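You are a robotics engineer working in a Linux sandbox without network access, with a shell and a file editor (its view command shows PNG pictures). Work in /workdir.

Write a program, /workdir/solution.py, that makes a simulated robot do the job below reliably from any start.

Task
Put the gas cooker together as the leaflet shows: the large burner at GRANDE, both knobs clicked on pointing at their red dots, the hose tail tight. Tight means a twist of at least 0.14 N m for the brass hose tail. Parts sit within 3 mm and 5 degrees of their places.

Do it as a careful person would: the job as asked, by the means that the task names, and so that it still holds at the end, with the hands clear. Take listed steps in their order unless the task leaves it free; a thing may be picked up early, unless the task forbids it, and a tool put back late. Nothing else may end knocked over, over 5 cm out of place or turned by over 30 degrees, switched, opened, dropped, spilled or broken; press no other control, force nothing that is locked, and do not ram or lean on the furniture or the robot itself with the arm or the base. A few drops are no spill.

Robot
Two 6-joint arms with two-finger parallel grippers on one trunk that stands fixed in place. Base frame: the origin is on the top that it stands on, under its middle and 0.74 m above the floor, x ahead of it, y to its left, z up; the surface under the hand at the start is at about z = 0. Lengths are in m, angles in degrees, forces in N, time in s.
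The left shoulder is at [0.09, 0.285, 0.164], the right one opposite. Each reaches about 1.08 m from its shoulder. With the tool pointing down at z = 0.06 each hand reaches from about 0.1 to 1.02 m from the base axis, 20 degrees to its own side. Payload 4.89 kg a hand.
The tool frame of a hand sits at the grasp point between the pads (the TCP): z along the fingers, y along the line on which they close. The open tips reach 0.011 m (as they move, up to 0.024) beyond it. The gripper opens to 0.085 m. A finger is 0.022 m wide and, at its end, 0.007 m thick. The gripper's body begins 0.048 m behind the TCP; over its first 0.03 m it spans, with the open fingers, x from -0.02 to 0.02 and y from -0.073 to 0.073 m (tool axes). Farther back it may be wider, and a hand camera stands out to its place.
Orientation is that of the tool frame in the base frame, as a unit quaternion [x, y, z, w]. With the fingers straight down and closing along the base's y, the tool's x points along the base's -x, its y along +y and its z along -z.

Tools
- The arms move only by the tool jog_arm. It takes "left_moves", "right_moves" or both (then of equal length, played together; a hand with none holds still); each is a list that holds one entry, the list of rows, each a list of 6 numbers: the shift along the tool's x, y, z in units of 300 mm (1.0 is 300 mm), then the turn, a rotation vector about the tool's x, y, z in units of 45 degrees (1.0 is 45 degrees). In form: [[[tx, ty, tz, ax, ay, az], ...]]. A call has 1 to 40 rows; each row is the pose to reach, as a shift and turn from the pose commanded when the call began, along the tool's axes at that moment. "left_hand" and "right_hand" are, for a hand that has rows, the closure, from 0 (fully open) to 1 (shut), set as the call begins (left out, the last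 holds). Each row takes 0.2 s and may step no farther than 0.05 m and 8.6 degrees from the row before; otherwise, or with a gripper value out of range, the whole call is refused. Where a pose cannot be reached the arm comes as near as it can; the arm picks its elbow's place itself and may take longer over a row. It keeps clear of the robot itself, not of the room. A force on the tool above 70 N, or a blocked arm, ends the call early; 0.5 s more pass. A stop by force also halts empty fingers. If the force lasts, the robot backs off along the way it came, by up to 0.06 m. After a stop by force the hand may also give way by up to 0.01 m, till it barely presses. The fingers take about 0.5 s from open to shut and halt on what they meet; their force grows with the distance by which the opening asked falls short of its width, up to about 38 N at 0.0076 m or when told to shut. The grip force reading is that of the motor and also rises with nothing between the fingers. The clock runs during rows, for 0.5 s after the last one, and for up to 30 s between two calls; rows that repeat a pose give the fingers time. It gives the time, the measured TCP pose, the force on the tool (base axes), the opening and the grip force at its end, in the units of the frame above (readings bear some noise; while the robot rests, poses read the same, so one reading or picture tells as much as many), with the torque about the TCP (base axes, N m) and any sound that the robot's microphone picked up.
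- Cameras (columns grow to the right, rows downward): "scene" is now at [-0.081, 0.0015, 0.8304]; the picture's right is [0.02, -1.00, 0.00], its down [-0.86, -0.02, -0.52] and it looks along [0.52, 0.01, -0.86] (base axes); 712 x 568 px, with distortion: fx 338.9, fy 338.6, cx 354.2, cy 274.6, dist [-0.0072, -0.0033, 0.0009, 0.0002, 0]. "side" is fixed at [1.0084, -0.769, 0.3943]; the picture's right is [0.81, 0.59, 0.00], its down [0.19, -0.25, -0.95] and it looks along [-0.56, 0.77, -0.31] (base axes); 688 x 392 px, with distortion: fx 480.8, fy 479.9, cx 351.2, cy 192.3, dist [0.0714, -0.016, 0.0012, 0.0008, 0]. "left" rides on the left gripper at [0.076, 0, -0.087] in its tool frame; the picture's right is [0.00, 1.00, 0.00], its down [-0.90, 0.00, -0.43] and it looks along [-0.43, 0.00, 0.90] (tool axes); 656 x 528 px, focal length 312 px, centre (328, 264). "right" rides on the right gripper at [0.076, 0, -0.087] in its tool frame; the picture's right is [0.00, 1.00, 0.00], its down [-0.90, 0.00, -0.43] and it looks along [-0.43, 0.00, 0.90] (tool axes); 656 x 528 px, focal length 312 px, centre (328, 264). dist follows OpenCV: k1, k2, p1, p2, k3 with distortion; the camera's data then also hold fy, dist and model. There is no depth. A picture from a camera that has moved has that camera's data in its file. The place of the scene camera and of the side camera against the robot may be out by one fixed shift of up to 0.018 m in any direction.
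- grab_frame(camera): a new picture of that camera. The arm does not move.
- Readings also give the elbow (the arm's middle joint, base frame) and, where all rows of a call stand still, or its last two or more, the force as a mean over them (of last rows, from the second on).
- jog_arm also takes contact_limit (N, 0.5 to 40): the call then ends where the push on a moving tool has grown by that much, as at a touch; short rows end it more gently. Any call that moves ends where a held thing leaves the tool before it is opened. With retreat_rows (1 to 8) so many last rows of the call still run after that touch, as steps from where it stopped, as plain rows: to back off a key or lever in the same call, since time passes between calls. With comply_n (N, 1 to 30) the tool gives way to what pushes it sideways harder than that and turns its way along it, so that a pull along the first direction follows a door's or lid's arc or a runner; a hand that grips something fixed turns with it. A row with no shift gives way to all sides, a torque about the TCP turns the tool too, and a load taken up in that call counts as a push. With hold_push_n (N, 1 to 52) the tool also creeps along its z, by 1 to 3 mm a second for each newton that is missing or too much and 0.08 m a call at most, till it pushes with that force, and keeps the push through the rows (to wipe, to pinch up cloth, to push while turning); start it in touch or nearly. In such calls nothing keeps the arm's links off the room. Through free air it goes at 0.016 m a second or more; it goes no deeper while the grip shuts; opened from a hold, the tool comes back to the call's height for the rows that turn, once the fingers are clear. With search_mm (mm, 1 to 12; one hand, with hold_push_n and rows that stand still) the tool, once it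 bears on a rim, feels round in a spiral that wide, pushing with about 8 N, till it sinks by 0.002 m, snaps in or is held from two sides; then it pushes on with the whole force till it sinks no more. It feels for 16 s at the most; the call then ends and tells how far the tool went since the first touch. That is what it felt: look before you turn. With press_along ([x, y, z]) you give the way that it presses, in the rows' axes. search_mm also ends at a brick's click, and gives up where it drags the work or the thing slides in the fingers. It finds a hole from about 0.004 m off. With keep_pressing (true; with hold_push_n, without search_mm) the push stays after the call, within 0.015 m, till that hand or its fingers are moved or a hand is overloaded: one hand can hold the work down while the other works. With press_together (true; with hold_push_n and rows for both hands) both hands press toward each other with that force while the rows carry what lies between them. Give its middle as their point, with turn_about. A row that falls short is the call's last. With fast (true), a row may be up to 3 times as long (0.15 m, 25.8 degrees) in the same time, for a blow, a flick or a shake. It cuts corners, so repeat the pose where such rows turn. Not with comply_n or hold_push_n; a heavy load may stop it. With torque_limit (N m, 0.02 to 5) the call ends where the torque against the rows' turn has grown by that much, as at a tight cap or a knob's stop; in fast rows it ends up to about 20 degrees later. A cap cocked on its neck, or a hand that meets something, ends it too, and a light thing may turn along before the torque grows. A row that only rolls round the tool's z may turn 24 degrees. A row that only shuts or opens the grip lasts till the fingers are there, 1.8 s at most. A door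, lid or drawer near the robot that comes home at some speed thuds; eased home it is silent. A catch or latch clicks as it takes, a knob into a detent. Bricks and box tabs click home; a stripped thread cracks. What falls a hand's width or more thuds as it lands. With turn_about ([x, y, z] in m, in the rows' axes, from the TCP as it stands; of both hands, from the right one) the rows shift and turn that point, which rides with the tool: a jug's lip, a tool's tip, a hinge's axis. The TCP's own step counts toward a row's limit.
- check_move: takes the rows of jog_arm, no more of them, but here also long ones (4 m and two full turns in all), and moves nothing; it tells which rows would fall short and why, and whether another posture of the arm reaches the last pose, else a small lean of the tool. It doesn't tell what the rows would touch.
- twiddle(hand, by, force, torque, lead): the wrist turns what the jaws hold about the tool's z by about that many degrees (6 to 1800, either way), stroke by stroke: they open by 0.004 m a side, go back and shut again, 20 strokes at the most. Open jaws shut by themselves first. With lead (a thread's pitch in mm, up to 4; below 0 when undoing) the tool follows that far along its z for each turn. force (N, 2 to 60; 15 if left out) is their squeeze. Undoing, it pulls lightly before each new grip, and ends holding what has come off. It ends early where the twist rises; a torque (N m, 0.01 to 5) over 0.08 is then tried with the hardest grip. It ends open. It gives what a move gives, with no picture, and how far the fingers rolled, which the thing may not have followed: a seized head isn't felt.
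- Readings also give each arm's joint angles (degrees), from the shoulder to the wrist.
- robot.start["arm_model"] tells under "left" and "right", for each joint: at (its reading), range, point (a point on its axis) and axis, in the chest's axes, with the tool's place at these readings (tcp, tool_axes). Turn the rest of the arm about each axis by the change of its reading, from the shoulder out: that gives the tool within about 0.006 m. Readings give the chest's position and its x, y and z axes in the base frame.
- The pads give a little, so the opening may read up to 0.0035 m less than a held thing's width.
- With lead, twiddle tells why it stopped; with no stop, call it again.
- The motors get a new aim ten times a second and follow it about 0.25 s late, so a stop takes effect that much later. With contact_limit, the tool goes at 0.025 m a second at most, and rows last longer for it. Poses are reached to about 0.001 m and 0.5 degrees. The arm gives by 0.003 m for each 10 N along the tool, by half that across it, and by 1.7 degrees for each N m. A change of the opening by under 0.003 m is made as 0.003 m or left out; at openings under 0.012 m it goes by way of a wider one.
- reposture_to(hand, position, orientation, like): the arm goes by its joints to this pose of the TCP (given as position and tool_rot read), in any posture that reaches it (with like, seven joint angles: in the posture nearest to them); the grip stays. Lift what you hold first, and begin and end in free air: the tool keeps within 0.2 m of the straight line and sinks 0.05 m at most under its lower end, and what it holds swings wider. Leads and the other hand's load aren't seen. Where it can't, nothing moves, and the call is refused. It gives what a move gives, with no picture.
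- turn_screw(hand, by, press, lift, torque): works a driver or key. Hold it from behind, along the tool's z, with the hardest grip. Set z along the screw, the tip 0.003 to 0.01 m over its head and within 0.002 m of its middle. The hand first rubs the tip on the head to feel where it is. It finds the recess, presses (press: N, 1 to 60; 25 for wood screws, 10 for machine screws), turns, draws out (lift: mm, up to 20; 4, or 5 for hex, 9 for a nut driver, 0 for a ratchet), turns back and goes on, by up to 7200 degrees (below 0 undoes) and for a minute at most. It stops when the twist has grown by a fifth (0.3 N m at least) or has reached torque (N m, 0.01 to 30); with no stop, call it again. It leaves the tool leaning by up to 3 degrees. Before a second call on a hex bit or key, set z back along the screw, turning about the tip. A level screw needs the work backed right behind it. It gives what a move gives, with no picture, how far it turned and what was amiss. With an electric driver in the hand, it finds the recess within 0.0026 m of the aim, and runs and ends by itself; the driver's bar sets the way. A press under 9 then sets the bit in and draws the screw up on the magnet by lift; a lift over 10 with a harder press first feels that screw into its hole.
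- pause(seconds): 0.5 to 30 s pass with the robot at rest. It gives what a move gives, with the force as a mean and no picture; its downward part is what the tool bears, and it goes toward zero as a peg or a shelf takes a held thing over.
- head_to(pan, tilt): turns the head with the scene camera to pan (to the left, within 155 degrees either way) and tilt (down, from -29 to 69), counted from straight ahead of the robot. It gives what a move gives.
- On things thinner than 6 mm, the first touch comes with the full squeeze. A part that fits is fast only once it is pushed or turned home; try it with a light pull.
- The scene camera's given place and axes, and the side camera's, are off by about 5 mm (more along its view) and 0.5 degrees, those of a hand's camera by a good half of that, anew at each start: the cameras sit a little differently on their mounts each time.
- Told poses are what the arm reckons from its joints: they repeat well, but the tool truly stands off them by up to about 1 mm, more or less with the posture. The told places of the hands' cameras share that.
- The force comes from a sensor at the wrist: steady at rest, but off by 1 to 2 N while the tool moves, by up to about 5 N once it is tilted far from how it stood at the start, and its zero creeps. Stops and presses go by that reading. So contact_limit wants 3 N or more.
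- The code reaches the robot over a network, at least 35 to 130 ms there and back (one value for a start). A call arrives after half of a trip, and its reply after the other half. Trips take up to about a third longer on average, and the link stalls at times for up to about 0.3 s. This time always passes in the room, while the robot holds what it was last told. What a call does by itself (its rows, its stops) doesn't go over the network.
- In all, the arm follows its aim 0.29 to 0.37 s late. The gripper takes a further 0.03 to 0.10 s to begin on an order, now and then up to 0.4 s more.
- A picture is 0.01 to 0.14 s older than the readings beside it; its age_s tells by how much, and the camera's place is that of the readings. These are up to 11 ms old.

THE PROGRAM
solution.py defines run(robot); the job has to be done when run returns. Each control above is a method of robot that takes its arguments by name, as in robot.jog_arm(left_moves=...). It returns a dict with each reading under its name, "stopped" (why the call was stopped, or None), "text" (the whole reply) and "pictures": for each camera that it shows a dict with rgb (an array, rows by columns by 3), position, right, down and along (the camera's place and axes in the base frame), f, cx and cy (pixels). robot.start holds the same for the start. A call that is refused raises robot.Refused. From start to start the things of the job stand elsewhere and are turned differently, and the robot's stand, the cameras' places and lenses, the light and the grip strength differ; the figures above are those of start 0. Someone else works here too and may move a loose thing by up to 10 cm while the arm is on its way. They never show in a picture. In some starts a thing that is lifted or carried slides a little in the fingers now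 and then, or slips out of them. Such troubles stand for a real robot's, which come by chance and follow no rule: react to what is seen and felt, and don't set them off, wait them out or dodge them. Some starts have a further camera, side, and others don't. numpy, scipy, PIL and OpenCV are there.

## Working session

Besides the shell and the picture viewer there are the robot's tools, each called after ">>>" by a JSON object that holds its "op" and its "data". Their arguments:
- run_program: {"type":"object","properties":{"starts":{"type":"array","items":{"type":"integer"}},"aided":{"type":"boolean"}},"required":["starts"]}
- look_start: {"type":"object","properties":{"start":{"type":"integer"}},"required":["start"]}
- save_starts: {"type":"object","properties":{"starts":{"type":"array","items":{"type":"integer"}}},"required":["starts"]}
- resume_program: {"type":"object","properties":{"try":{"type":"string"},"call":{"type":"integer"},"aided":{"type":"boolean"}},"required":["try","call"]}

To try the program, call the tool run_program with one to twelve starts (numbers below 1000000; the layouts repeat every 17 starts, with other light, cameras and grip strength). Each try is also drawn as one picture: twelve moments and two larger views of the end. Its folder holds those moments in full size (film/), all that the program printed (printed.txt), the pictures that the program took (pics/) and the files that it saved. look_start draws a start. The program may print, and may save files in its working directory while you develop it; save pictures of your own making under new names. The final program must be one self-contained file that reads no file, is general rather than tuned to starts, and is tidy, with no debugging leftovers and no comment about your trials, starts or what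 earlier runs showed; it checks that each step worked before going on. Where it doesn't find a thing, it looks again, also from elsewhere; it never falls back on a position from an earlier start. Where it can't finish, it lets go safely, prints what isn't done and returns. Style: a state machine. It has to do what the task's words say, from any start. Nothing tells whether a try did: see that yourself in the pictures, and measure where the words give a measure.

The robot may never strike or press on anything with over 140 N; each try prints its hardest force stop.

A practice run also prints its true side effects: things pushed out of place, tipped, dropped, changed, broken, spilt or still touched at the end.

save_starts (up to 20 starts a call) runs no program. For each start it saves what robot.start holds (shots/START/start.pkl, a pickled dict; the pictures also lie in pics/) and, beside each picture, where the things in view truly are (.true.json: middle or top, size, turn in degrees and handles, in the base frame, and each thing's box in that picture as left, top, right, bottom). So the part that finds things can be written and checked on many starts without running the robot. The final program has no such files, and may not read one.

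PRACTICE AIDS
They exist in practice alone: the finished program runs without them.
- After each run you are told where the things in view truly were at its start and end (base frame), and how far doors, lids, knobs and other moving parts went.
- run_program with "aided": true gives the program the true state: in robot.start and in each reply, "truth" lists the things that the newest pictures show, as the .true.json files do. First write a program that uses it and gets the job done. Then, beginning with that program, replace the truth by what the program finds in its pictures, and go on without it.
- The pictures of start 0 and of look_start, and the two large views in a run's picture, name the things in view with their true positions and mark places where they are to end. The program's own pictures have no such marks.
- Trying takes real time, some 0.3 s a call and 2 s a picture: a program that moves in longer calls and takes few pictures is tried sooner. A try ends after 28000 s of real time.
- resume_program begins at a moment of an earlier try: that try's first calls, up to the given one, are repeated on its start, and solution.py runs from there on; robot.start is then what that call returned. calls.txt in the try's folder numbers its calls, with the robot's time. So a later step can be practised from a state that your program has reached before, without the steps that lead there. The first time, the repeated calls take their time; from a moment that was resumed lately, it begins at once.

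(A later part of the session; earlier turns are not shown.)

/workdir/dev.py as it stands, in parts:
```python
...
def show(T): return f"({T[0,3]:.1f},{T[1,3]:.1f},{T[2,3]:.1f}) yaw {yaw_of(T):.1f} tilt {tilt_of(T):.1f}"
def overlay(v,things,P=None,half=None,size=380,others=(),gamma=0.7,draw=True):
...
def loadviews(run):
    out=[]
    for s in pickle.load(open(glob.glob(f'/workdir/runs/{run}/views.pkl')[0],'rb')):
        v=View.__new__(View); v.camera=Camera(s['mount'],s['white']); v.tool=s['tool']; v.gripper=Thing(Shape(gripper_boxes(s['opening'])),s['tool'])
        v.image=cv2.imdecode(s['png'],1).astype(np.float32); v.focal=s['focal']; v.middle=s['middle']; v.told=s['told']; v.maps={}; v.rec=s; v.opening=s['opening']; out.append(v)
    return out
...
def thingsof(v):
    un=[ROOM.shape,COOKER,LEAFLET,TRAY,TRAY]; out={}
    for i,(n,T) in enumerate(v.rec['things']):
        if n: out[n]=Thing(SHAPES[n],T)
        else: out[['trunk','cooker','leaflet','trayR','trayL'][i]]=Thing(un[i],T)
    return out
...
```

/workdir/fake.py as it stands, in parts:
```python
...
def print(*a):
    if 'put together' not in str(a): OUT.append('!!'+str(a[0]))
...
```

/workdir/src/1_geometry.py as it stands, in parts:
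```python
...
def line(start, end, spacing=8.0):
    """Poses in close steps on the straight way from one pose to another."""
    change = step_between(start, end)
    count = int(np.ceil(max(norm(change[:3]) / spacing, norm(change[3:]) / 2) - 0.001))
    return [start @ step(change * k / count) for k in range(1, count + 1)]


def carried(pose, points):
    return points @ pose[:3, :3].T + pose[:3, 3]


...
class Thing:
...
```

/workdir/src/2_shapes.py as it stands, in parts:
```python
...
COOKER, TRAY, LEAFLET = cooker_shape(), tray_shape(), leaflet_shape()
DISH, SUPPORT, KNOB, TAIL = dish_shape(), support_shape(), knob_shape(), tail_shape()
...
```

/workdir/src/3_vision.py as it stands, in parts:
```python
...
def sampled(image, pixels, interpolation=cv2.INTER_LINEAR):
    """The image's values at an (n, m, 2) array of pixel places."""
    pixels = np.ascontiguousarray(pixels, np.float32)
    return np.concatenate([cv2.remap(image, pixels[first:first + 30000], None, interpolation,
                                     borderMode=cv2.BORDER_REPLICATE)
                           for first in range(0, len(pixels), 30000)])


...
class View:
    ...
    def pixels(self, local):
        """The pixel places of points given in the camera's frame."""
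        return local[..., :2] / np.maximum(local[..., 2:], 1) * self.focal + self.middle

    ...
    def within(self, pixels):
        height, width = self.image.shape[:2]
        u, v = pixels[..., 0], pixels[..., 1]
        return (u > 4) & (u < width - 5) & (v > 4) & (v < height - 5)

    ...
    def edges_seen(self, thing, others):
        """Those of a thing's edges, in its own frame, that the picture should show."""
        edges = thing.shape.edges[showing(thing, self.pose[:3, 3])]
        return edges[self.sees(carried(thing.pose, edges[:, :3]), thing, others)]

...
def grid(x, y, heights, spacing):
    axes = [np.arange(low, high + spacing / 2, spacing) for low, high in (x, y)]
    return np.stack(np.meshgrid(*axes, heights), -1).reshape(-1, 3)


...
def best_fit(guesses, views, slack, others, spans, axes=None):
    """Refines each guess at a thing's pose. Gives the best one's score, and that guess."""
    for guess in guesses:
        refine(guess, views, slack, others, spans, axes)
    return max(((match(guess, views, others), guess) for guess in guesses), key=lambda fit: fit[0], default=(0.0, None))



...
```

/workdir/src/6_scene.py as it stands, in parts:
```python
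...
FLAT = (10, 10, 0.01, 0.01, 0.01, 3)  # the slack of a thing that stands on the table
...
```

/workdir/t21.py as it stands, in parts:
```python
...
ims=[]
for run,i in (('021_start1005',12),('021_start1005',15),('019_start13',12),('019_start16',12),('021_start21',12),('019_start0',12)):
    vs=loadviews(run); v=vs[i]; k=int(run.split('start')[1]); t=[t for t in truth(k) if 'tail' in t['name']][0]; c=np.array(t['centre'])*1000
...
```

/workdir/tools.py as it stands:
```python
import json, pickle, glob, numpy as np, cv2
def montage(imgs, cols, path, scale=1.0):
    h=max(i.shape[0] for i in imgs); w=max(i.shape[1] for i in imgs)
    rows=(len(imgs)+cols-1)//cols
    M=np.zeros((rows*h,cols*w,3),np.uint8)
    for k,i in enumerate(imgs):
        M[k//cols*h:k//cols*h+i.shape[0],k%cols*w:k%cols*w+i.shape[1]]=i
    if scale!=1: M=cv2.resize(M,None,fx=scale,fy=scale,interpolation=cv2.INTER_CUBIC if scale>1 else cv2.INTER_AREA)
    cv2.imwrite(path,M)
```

View /workdir/view/a.png

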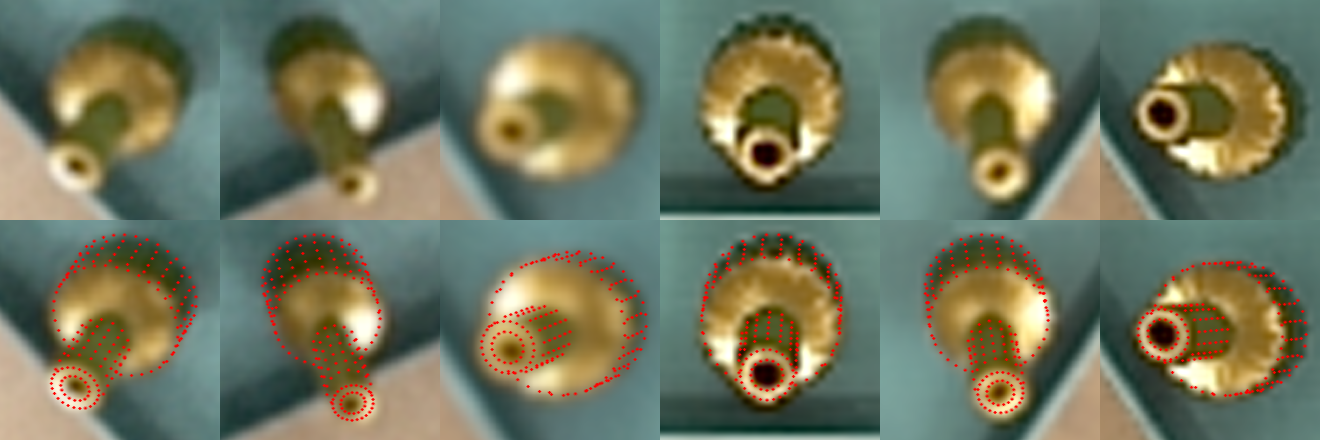

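```bash
cd /workdir && f=runs/021_start2010/log.txt; n=$(grep -n "DROP" $f | tail -1 | cut -d: -f1); tail -n +$n $f | grep -v "jog" | cut -c1-150 | head -70; echo; f=runs/021_start4008/log.txt; n=$(grep -n "DROP" $f | tail -1 | cut -d: -f1); tail -n +$n $f | grep -v "jog" | cut -c1-150 | head -40
```

```text
DROP tilt 95.0 [602.1 152.8  94. ]
RECOVER the small burner's knob cpu 154
NEXT the small burner's knob cpu 154
SEEK the small burner's knob cpu 154
   #321 look 79
   #323 look 80
   #325 look 81
      find_tumbled 1.0 (611.7,145.1,19.4) y146.4 t173.8
NEXT the small burner's knob cpu 189
FIND the small burner's knob cpu 189
   #327 look 82
     fit  0.31 v1 (612.4,146.4,19.1) y151.9 t174.0 moved [ 0.2 -0.4  0.2  0.3  0.1  0. ]
     fit  0.00 v1 (721.7,116.7,3.0) y67.8 t0.3 moved [-0.4 -0.2  0.   0.2  0.1  7.2]
     fit  0.00 v1 (626.9,18.7,67.2) y43.3 t0.3 moved [-0.9  0.3  0.2  0.1 -0.2 -0. ]
     fit  0.00 v1 (744.1,107.7,3.1) y68.0 t0.6 moved [ 0.7 -0.   0.1 -0.3  0.5  7.3]
  TROUBLE it is not where it was seen
RECOVER the small burner's knob cpu 190
NEXT the small burner's knob cpu 190
SEEK the small burner's knob cpu 190
   #330 look 83
   #332 look 84
   #334 look 85
      find_tumbled 1.0 (615.5,140.1,21.1) y-55.6 t126.2
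NEXT the small burner's knob cpu 226
FIND the small burner's knob cpu 226
   #336 look 86
     fit  0.53 v1 (615.3,140.2,20.4) y-55.9 t126.5 moved [-0.5 -0.1  0.5 -0.7 -0.3  1.1]
     fit  0.83 v1 (638.9,172.1,3.4) y-0.0 t0.2 moved [ 0.6  0.1  0.4  0.3  0.1 -0. ]
APPROACH the small burner's knob cpu 226
     grip TURNING risk 0.0 slant 14 own 0.0 lean 120 yaw -49 open 41 cpu 39.6
   #338 look 87
     fit  0.17 v1 (617.6,138.8,18.9) y-57.9 t126.9 moved [-1.5  0.1  0.5 -0.4 -0.4 -1.2]
     fit  0.62 v1 (697.7,125.4,4.1) y60.6 t0.2 moved [ 0.5 -2.5  1.1  0.1 -0.2 -0.1]
     fit  0.15 v1 (722.2,179.1,3.1) y10.9 t1.8 moved [ 0.5 -1.3  0.1 -1.6  0.7 -6.4]
     fit  0.12 v1 (611.6,143.1,2.8) y-67.6 t0.7 moved [-0.6  0.6 -0.2  0.5  0.5 -2.2]
  TROUBLE it has been moved
RECOVER the small burner's knob cpu 267
NEXT the small burner's knob cpu 267
FIND the small burner's knob cpu 267
   #341 look 88
     fit  0.00 v1 (726.7,-10.1,2.8) y7.0 t0.4 moved [-0.9  0.6 -0.2 -0.4  0.2 -1.7]
     fit  0.00 v1 (677.7,-8.8,67.1) y7.4 t0.0 moved [-0.  -0.2  0.1  0.   0.  -1.3]
     fit  0.13 v1 (738.6,1.6,2.9) y-176.9 t1.3 moved [ 1.  -0.3 -0.1  1.1  0.6  1.2]
  TROUBLE it is not where it was seen
RECOVER the small burner's knob cpu 267
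NEXT the small burner's knob cpu 267
SEEK the small burner's knob cpu 267
   #344 look 89
   #346 look 90
   #348 look 91
      find_tumbled 1.0 (615.4,140.4,21.2) y-54.0 t126.2
NEXT the small burner's knob cpu 306
FIND the small burner's knob cpu 306
   #350 look 92
     fit  0.51 v1 (615.5,139.7,20.1) y-55.1 t126.5 moved [-1.2 -0.3  0.1 -0.8 -0.2  0.5]
     fit  0.78 v1 (639.0,171.4,3.3) y-0.0 t0.3 moved [ 0.7 -0.6  0.2  0.   0.1 -0. ]
APPROACH the small burner's knob cpu 306
     grip TURNING risk 0.0 slant 13 own 0.0 lean 120 yaw -49 open 41 cpu 36.1
   #352 look 93
     fit  0.18 v1 (616.7,138.7,19.4) y-57.8 t126.2 moved [-1.1 -0.4 -0.3 -0.9  0.3 -1. ]
     fit  0.00 v1 (698.0,124.4,3.7) y60.4 t0.2 moved [ 0.1 -2.8  0.7  0.2  0.  -0.2]
     fit  0.20 v1 (611.9,146.0,2.8) y-77.0 t2.4 moved [-0.7 -1.5 -0.2  0.8  2.3 -2.9]
     fit  0.16 v1 (724.0,178.2,2.7) y11.4 t1.8 moved [ 0.  -1.6 -0.3 -1.8  0.4 -5.9]
  TROUBLE it has been moved
RECOVER the small burner's knob cpu 343
NEXT the small burner's knob cpu 343
FIND the small burner's knob cpu 343
   #355 look 94
     fit  0.53 v1 (615.7,139.8,20.0) y-55.5 t126.5 moved [-0.1  0.2  0.1 -0.1  0.  -0.1]
     fit  0.85 v1 (639.2,171.7,3.2) y-0.0 t0.4 moved [ 0.9 -0.4  0.2  0.1  0.  -0. ]

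DROP tilt 87.00000000000001 [ 482.2 -240.    95.6]
RECOVER the large burner cap cpu 49
NEXT the large burner cap cpu 49
SEEK the large burner cap cpu 49
   #187 look 47
   #189 look 48
   #191 look 49
      find_tumbled 0.0 None
   #193 look 50
   #195 look 51
   #197 look 52
      find_tumbled 0.0 None
   #199 look 53
   #201 look 54
   #205 look 55
      find_tumbled 0.0 None
   #207 look 56
   #209 look 57
   #211 look 58
      find_tumbled 0.0 None
   #213 look 59
   #215 look 60
   #217 look 61
      find_tumbled 0.0 None
   #219 look 62
   #221 look 63
   #223 look 64
      find_tumbled 1.0 (469.0,-52.8,72.2) y7.3 t55.5
NEXT the large burner cap cpu 135
FIND the large burner cap cpu 135
   #225 look 65
     fit  0.02 v1 (466.9,-54.0,71.9) y7.7 t55.1 moved [ 0.7 -0.3  0.6 -0.9 -0.4 -0. ]
     fit  0.22 v1 (427.1,-57.7,67.0) y0.0 t0.1 moved [ 0.  -0.9 -0.  -0.  -0.1  0. ]
     fit  0.21 v1 (439.5,-70.7,66.9) y-0.0 t0.1 moved [ 0.5  0.  -0.1 -0.   0.1 -0. ]
     fit  0.14 v1 (440.8,-39.9,67.0) y0.0 t0.2 moved [-0.3  0.8 -0.  -0.1 -0.2  0. ]
  TROUBLE it is not where it was seen
RECOVER the large burner cap cpu 135
NEXT the large burner cap cpu 135
SEEK the large burner cap cpu 135
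   #228 look 66
```

```bash
cd /workdir && cat > t22.py <<'E'
from dev import *
vs=loadviews('021_start2010'); ims=[]
K=Thing(KNOB,thingsof(vs[87])["the small burner's knob"].pose)
ims.append(np.hstack([overlay(vs[i],[K],size=220,half=h,draw=0) for i,h in ((79,35),(80,35),(81,35),(82,70),(86,70),(87,90))]))
ims.append(np.hstack([overlay(vs[i],[K],size=220,half=h,draw=1) for i,h in ((79,35),(80,35),(81,35),(82,70),(86,70),(87,90))]))
vs=loadviews('021_start4008')
ims.append(np.hstack([overlay(vs[i],[],P=(462,-238,32),size=220,half=70,draw=0) for i in (47,48,49,50,51,52)]))
cv2.imwrite('view/a.png',np.vstack(ims))
E
python3 t22.py; grep -n -B12 -A3 "met the leaflet" runs/021_start4008/log.txt | head -24 | cut -c1-220
```

```text
692-     fit  0.14 v1 (422.3,124.7,67.6) y0.0 t0.8 moved [-1.   1.3  0.6 -0.3  0.8  0. ]
693-     fit  0.05 v1 (425.9,103.3,66.9) y0.0 t0.1 moved [-1.4 -0.1 -0.1 -0.1 -0.   0. ]
694-     fit  0.06 v1 (455.6,112.5,66.3) y0.0 t1.5 moved [ 0.4  1.  -0.7  0.5  1.4  0. ]
695-  TROUBLE it is not where it was seen
696-RECOVER the large burner cap cpu 458
697-   #385 t1080 jog l n7  [458.1 174.1 153.5] F [1.7, 0.4, -0.8] Tz 0.04 w 85.3 pan 20.4 j7 -69.4 
698-NEXT the large burner cap cpu 458
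699-SLIDE  cpu 458
700-   #386 t1084 jog l n11 {'left_hand': 0.6} [ 99.7 156.3 302.5] F [1.7, -0.2, -0.9] Tz 0.0 w 34.5 pan 78.1 j7 -13.5 
701-   #387 t1086 jog l n10 {'contact_limit': 4} [116.2 155.8 274.5] F [2.8, -0.9, 0.5] Tz -0.04 w 34.8 pan 74.4 j7 -17.1 ["stopped in row 10 (left hand): the force on the tool changed by as much as was asked; the comman
702-   #388 t1088 jog l n3 {'left_hand': 0.6} [116.2 155.9 274.5] F [2.6, -1.0, 0.2] Tz -0.03 w 34.8 pan 74.4 j7 -17.2 
703-   #389 t1089 jog l n4  [ 93.1 155.6 313.2] F [1.6, 0.2, -1.6] Tz -0.03 w 34.5 pan 79.7 j7 -11.1 
704:  TROUBLE the fingers met the leaflet
705-RECOVER  cpu 459
706-NEXT  cpu 459
707-SLIDE  cpu 459
708-   #390 t1091 jog l n2 {'left_hand': 0.6} [ 99.2 155.8 302.3] F [1.1, -0.1, -1.2] Tz 0.01 w 34.5 pan 78.6 j7 -12.8 
709-   #391 t1093 jog l n10 {'contact_limit': 4} [116.  155.4 274. ] F [1.7, -0.5, -1.3] Tz 0.02 w 34.5 pan 74.3 j7 -17.6 ["stopped in row 10 (left hand): the force on the tool changed by as much as was asked; the comman
710-   #392 t1095 jog l n3 {'left_hand': 0.6} [116.1 155.4 274. ] F [1.7, -0.3, -1.3] Tz 0.0 w 34.5 pan 74.3 j7 -17.6 
711-   #393 t1096 jog l n5  [ 93.1 155.8 313.7] F [1.7, 0.5, -1.5] Tz -0.05 w 34.5 pan 79.6 j7 -11.7 
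712:  TROUBLE the fingers met the leaflet
713-RECOVER  cpu 460
714-NEXT  cpu 460
715-SLIDE  cpu 460
```

View /workdir/view/a.png

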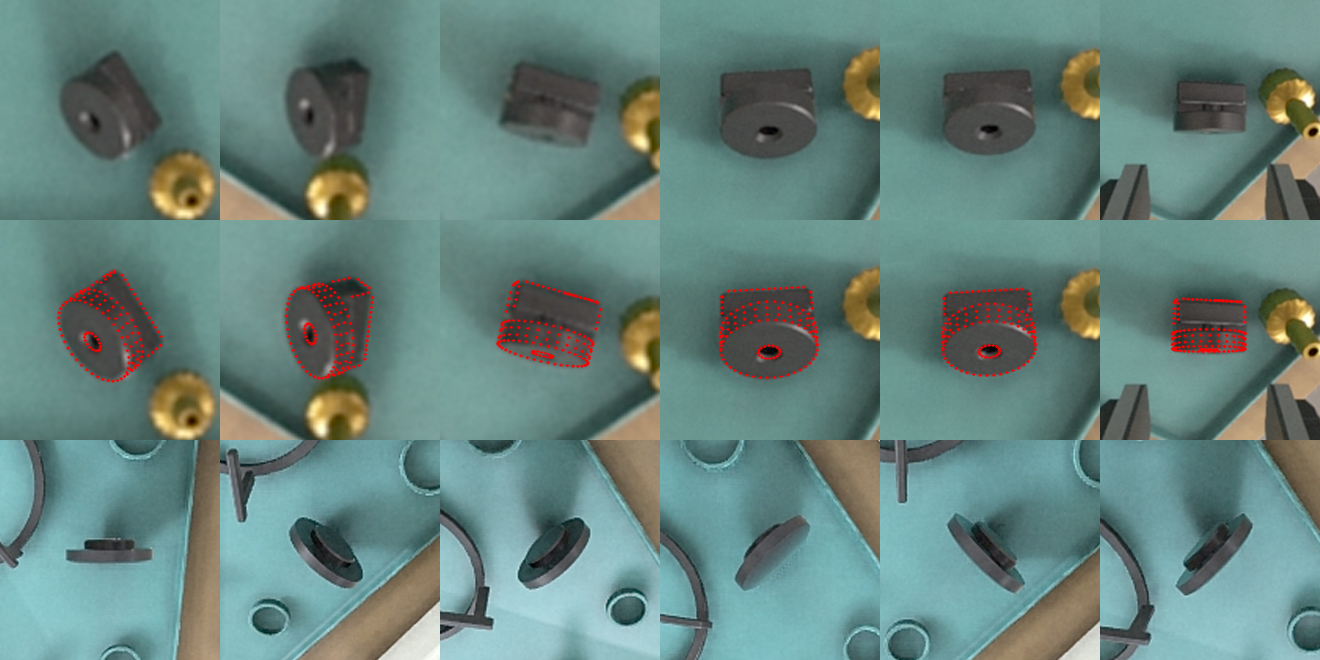

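```bash
cd /workdir && grep -A11 "^SLIDE" runs/021_start4008/log.txt | head -14 | cut -c1-170; cat > t23.py <<'E'
from dev import *
vs=loadviews('021_start4008')
for i,v in enumerate(vs):
    th=thingsof(v)
    if i>17 and 'leaflet' in th and len(v.edges_seen(th['leaflet'],()))>70:
        L=Thing(LEAFLET,th['leaflet'].pose); s,L=best_fit([L],[v],FLAT,(),(8,5,3)); print(i,v.rec['state'][:6],show(th['leaflet'].pose),'->',show(L.pose),round(s,2))
# top-down mosaics of the table
ims=[]
for run in ('021_start1005','021_start21','021_start30'):
    vs=loadviews(run); P=grid((0,800),(-800,800),[0],2).reshape(801,401,3); acc=np.zeros((801,401,3)); w=np.zeros((801,401,1))+1e-6
    for v in [vs[0],vs[6]]+vs[12:16]:
        loc=carried(inv(v.pose),P); px=v.pixels(loc); ok=(v.within(px)&(loc[...,2]>0)&(px[...,1]<330))[...,None]
        acc+=sampled(v.image,px)*ok; w+=ok
    im=np.uint8(acc/w)[...,::-1].transpose(1,0,2)[::-1,::-1].copy()
    for y in range(-700,701,100): cv2.line(im,((800-y)//2,0),((800-y)//2,400),(0,0,255),1) if abs(y) in(500,600) else 0
    for x in (600,700): cv2.line(im,(0,(800-x)//2),(800,(800-x)//2),(0,0,255),1)
    th=thingsof(vs[17]); print(run,show(th['trayL'].pose),show(th['trayR'].pose)); ims.append(im[:330])
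cv2.imwrite('view/a.png',np.vstack(ims))
E
python3 t23.py
```

```text
SLIDE the large burner's drip dish cpu 14
   #32 t66 jog r n11 {'right_hand': 0.0} [ 328.5 -250.3  599.5] F [-0.3, 0.1, -0.3] Tz 0.0 w 85.3 pan 7.4 j7 7.3 
   #33 t70 jog l n14 {'left_hand': 0.6} [116.5 106.5 303.7] F [0.5, 0.5, -1.3] Tz -0.02 w 34.5 pan 76.4 j7 -18.9 
   #34 t71 jog l n2  [116.9 104.1 302.7] F [0.6, 0.2, -0.8] Tz -0.01 w 34.5 pan 76.4 j7 -18.9 
   #35 t74 jog l n11 {'contact_limit': 4} [140.3 103.2 264.3] F [0.3, 0.3, -0.8] Tz -0.01 w 34.5 pan 72.2 j7 -23.7 
   #36 t75 jog l n3 {'left_hand': 1.0} [141.1 103.6 264.3] F [-0.6, 0.8, -0.9] Tz -0.07 w 2.9 pan 72.0 j7 -24.0 
   #37 t77 jog l n6 {'contact_limit': 15} [140.4 133.6 264.3] F [0.3, -1.1, 1.9] Tz 0.0 w 2.9 pan 70.1 j7 -26.1 
   #38 t79 jog l n3 {'left_hand': 0.6} [140.2 133.8 264.3] F [0.6, -0.2, -1.2] Tz 0.0 w 33.9 pan 70.1 j7 -26.0 
   #39 t81 jog l n5  [118.5 135.  302.2] F [0.7, 0.0, -1.4] Tz 0.0 w 33.9 pan 74.7 j7 -20.9 
   #40 t86 jog l n15 {'left_hand': 0.0} [507.5  30.7 416.7] F [0.4, 0.2, 0.1] Tz 0.01 w 85.3 pan 25.9 j7 25.7 
   #41 look 14
     fit cooker 0.60 v1 (462.8,33.7,0.0) y92.6 t0.0 moved [ 1.7  1.1  0.  -0.  -0.  -1.1]
--
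SLIDE  cpu 458
54 SEEK t (275.1,7.1,0.0) yaw 0.5 tilt 0.0 -> (277.4,9.6,-0.0) yaw -0.2 tilt 0.0 0.52
62 SEEK t (275.1,7.1,0.0) yaw 0.5 tilt 0.0 -> (279.4,1.5,0.0) yaw -0.8 tilt 0.0 0.61
63 SEEK t (275.1,7.1,0.0) yaw 0.5 tilt 0.0 -> (275.2,5.5,0.0) yaw 1.3 tilt 0.0 0.36
64 SEEK t (275.1,7.1,0.0) yaw 0.5 tilt 0.0 -> (278.2,17.1,-0.0) yaw 0.7 tilt 0.0 0.53
72 SEEK t (275.1,7.1,0.0) yaw 0.5 tilt 0.0 -> (276.7,3.5,0.0) yaw 0.2 tilt 0.0 0.68
73 SEEK t (275.1,7.1,0.0) yaw 0.5 tilt 0.0 -> (275.3,5.1,0.0) yaw 1.3 tilt 0.0 0.35
74 SEEK t (275.1,7.1,0.0) yaw 0.5 tilt 0.0 -> (277.4,11.0,0.0) yaw 0.4 tilt 0.0 0.59
82 SEEK t (275.1,7.1,0.0) yaw 0.5 tilt 0.0 -> (277.1,2.2,0.0) yaw -0.3 tilt 0.0 0.73
83 SEEK t (275.1,7.1,0.0) yaw 0.5 tilt 0.0 -> (275.0,4.4,0.0) yaw 1.3 tilt 0.0 0.33
84 SEEK t (275.1,7.1,0.0) yaw 0.5 tilt 0.0 -> (274.5,12.2,0.0) yaw 1.2 tilt 0.0 0.55
95 SEEK t (275.1,7.1,0.0) yaw 0.5 tilt 0.0 -> (279.1,1.1,-0.0) yaw -0.8 tilt 0.0 0.63
96 SEEK t (275.1,7.1,0.0) yaw 0.5 tilt 0.0 -> (275.5,4.7,0.0) yaw 1.5 tilt 0.0 0.33
97 SEEK t (275.1,7.1,0.0) yaw 0.5 tilt 0.0 -> (276.6,18.2,-0.0) yaw 1.3 tilt 0.0 0.52
105 SEEK t (275.1,7.1,0.0) yaw 0.5 tilt 0.0 -> (278.2,1.9,0.0) yaw -0.5 tilt 0.0 0.71
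106 SEEK t (275.1,7.1,0.0) yaw 0.5 tilt 0.0 -> (275.3,4.8,0.0) yaw 1.2 tilt 0.0 0.35
107 SEEK t (275.1,7.1,0.0) yaw 0.5 tilt 0.0 -> (277.4,13.1,0.0) yaw 0.5 tilt 0.0 0.59
115 SEEK t (275.1,7.1,0.0) yaw 0.5 tilt 0.0 -> (277.3,2.1,0.0) yaw -0.3 tilt 0.0 0.74
116 SEEK t (275.1,7.1,0.0) yaw 0.5 tilt 0.0 -> (275.8,3.4,0.0) yaw 1.2 tilt 0.0 0.31
117 SEEK t (275.1,7.1,0.0) yaw 0.5 tilt 0.0 -> (277.6,14.4,0.0) yaw 0.6 tilt 0.0 0.53
122 SEEK t (275.1,7.1,0.0) yaw 0.5 tilt 0.0 -> (277.0,10.3,0.0) yaw -0.1 tilt 0.0 0.54
127 SEEK t (275.1,7.1,0.0) yaw 0.5 tilt 0.0 -> (278.4,4.1,0.0) yaw -0.1 tilt 0.0 0.51
129 SEEK t (275.1,7.1,0.0) yaw 0.5 tilt 0.0 -> (277.4,12.7,0.0) yaw 0.6 tilt 0.0 0.31
137 SEEK t (275.1,7.1,0.0) yaw 0.5 tilt 0.0 -> (277.5,4.1,0.0) yaw 0.4 tilt 0.0 0.51
139 SEEK t (275.1,7.1,0.0) yaw 0.5 tilt 0.0 -> (278.1,13.4,0.0) yaw 0.6 tilt 0.0 0.34
141 SLIDE  (275.0,-33.8,-0.4) yaw 0.6 tilt 0.2 -> (274.0,-35.2,-0.4) yaw 0.3 tilt 0.2 0.98
021_start1005 (485.8,300.2,-0.0) yaw 0.3 tilt 0.0 (485.9,-360.3,-0.0) yaw -0.1 tilt 0.0
021_start21 (497.7,192.1,-0.0) yaw 1.2 tilt 0.0 (488.6,-458.4,-0.0) yaw 1.7 tilt 0.0
021_start30 (484.0,349.7,-0.0) yaw -0.3 tilt 0.0 (500.9,-300.6,-0.0) yaw 176.3 tilt 0.0
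```

View /workdir/view/a.png

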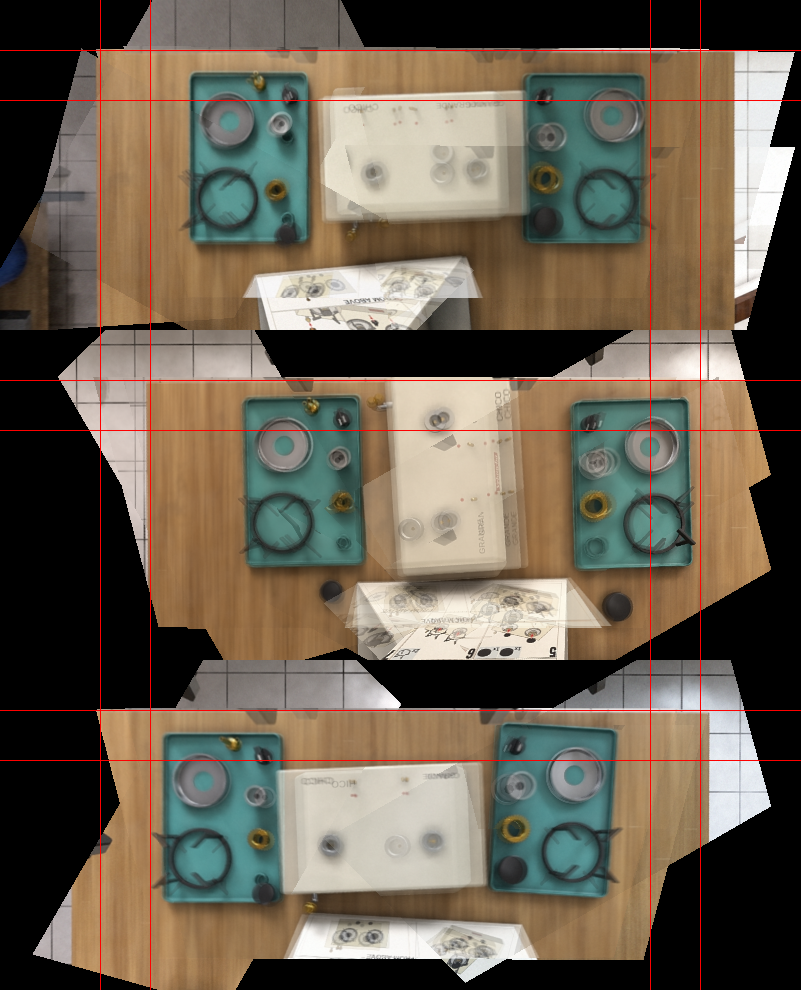

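```bash
cd /workdir && for s in 4008 30; do grep -E "^     fit  0\.[89]. v1 \((2|3)..\..,-?[0-9]{1,2}\..,-?0\.0\)|^SLIDE" runs/021_start$s/log.txt | cut -c1-120; done; tail -32 runs/021_start4008/log.txt | head -24 | cut -c1-170
```

```text
     fit  0.85 v1 (284.8,-32.8,0.0) y-3.0 t0.0 moved [-1.3  1.1  0.  -0.   0.   0. ]
     fit  0.95 v1 (283.5,-37.9,-0.0) y-2.8 t0.0 moved [ 3.3  2.3 -0.   0.  -0.   0.2]
     fit  0.95 v1 (285.7,-34.0,0.0) y-2.9 t0.0 moved [-0.3  0.   0.  -0.   0.   0.1]
SLIDE the large burner's drip dish cpu 14
SLIDE  cpu 458
SLIDE  cpu 459
SLIDE  cpu 460
SLIDE  cpu 460
     fit  0.98 v1 (274.1,-35.2,0.0) y0.3 t0.0 moved [ 0.1 -1.2  0.  -0.   0.   0.3]
     fit  0.96 v1 (284.9,-32.4,-0.0) y-3.2 t0.0 moved [-1.2  1.6 -0.   0.  -0.  -0.2]
     fit  0.96 v1 (283.7,-33.0,0.0) y-3.2 t0.0 moved [ 3.6  1.2  0.  -0.   0.  -0.2]
     fit  0.96 v1 (285.0,-29.9,-0.0) y-3.2 t0.0 moved [-0.9 -2.  -0.   0.  -0.  -0.2]
     fit  0.96 v1 (284.4,-33.6,0.0) y-3.1 t0.0 moved [-1.7  0.3  0.  -0.   0.  -0.1]
SLIDE the large burner's drip dish cpu 13
     fit  0.97 v1 (281.1,-14.2,0.0) y-3.3 t0.0 moved [ 1.   1.8  0.  -0.   0.  -0.3]
RECOVER  cpu 460
NEXT  cpu 460
SLIDE  cpu 460
   #394 t1098 jog l n2 {'left_hand': 0.6} [ 99.6 155.7 302.5] F [1.0, 0.0, -1.3] Tz 0.01 w 34.5 pan 78.1 j7 -12.7 
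   #395 t1100 jog l n10 {'contact_limit': 4} [115.1 155.2 275. ] F [1.3, -0.2, -1.3] Tz 0.01 w 34.5 pan 74.6 j7 -17.3 ["stopped in row 9 (left hand): the force on the too
   #396 t1102 jog l n3 {'left_hand': 0.6} [115.1 155.2 275.1] F [1.2, -0.3, -1.4] Tz 0.03 w 34.5 pan 74.6 j7 -17.3 
   #397 t1104 jog l n5  [ 92.3 155.7 314.3] F [1.3, -0.4, -1.5] Tz 0.02 w 34.5 pan 79.8 j7 -11.4 
  TROUBLE the fingers met the leaflet
RECOVER  cpu 460
NEXT  cpu 460
SLIDE  cpu 460
   #398 t1105 jog l n2 {'left_hand': 0.6} [ 99.  155.5 303. ] F [1.2, 0.0, -1.3] Tz 0.01 w 34.5 pan 78.3 j7 -12.5 
   #399 t1108 jog l n11 {'contact_limit': 4} [122.1 155.5 263.7] F [1.3, 0.2, -1.3] Tz 0.01 w 34.5 pan 72.9 j7 -19.1 
   #400 t1110 jog l n3 {'left_hand': 1.0} [122.  155.7 264.1] F [1.3, 0.6, 0.5] Tz -0.06 w 3.2 pan 73.3 j7 -18.9 
   #401 t1112 jog l n9 {'contact_limit': 15} [122.2 114.6 264. ] F [2.5, 0.3, -0.7] Tz 0.01 w 2.9 pan 75.7 j7 -16.0 
   #402 t1114 jog l n3 {'left_hand': 0.6} [122.1 114.6 264. ] F [1.6, 0.2, -1.5] Tz -0.01 w 33.9 pan 75.7 j7 -16.0 
   #403 t1116 jog l n5  [ 99.5 114.2 302.7] F [1.2, 0.4, -1.5] Tz -0.04 w 33.9 pan 80.2 j7 -10.9 
   #404 t1123 jog l n18 {'left_hand': 0.0} [508.2  30.3 415.3] F [0.7, 0.2, -0.1] Tz 0.02 w 85.3 pan 25.9 j7 25.3 
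   #405 look 141
     fit cooker 0.71 v1 (463.0,33.9,0.0) y92.6 t0.0 moved [ 1.9  0.9  0.  -0.   0.  -1.1]
     fit  0.98 v1 (274.1,-35.2,0.0) y0.3 t0.0 moved [ 0.1 -1.2  0.  -0.   0.   0.3]
NEXT  cpu 464
LEAVE  cpu 464
   #406 t1127 jog l n10 {'left_hand': 0.0} [329.6 249.6 599.8] F [1.7, -0.5, -0.2] Tz 0.0 w 85.3 pan 7.5 j7 7.3 
```

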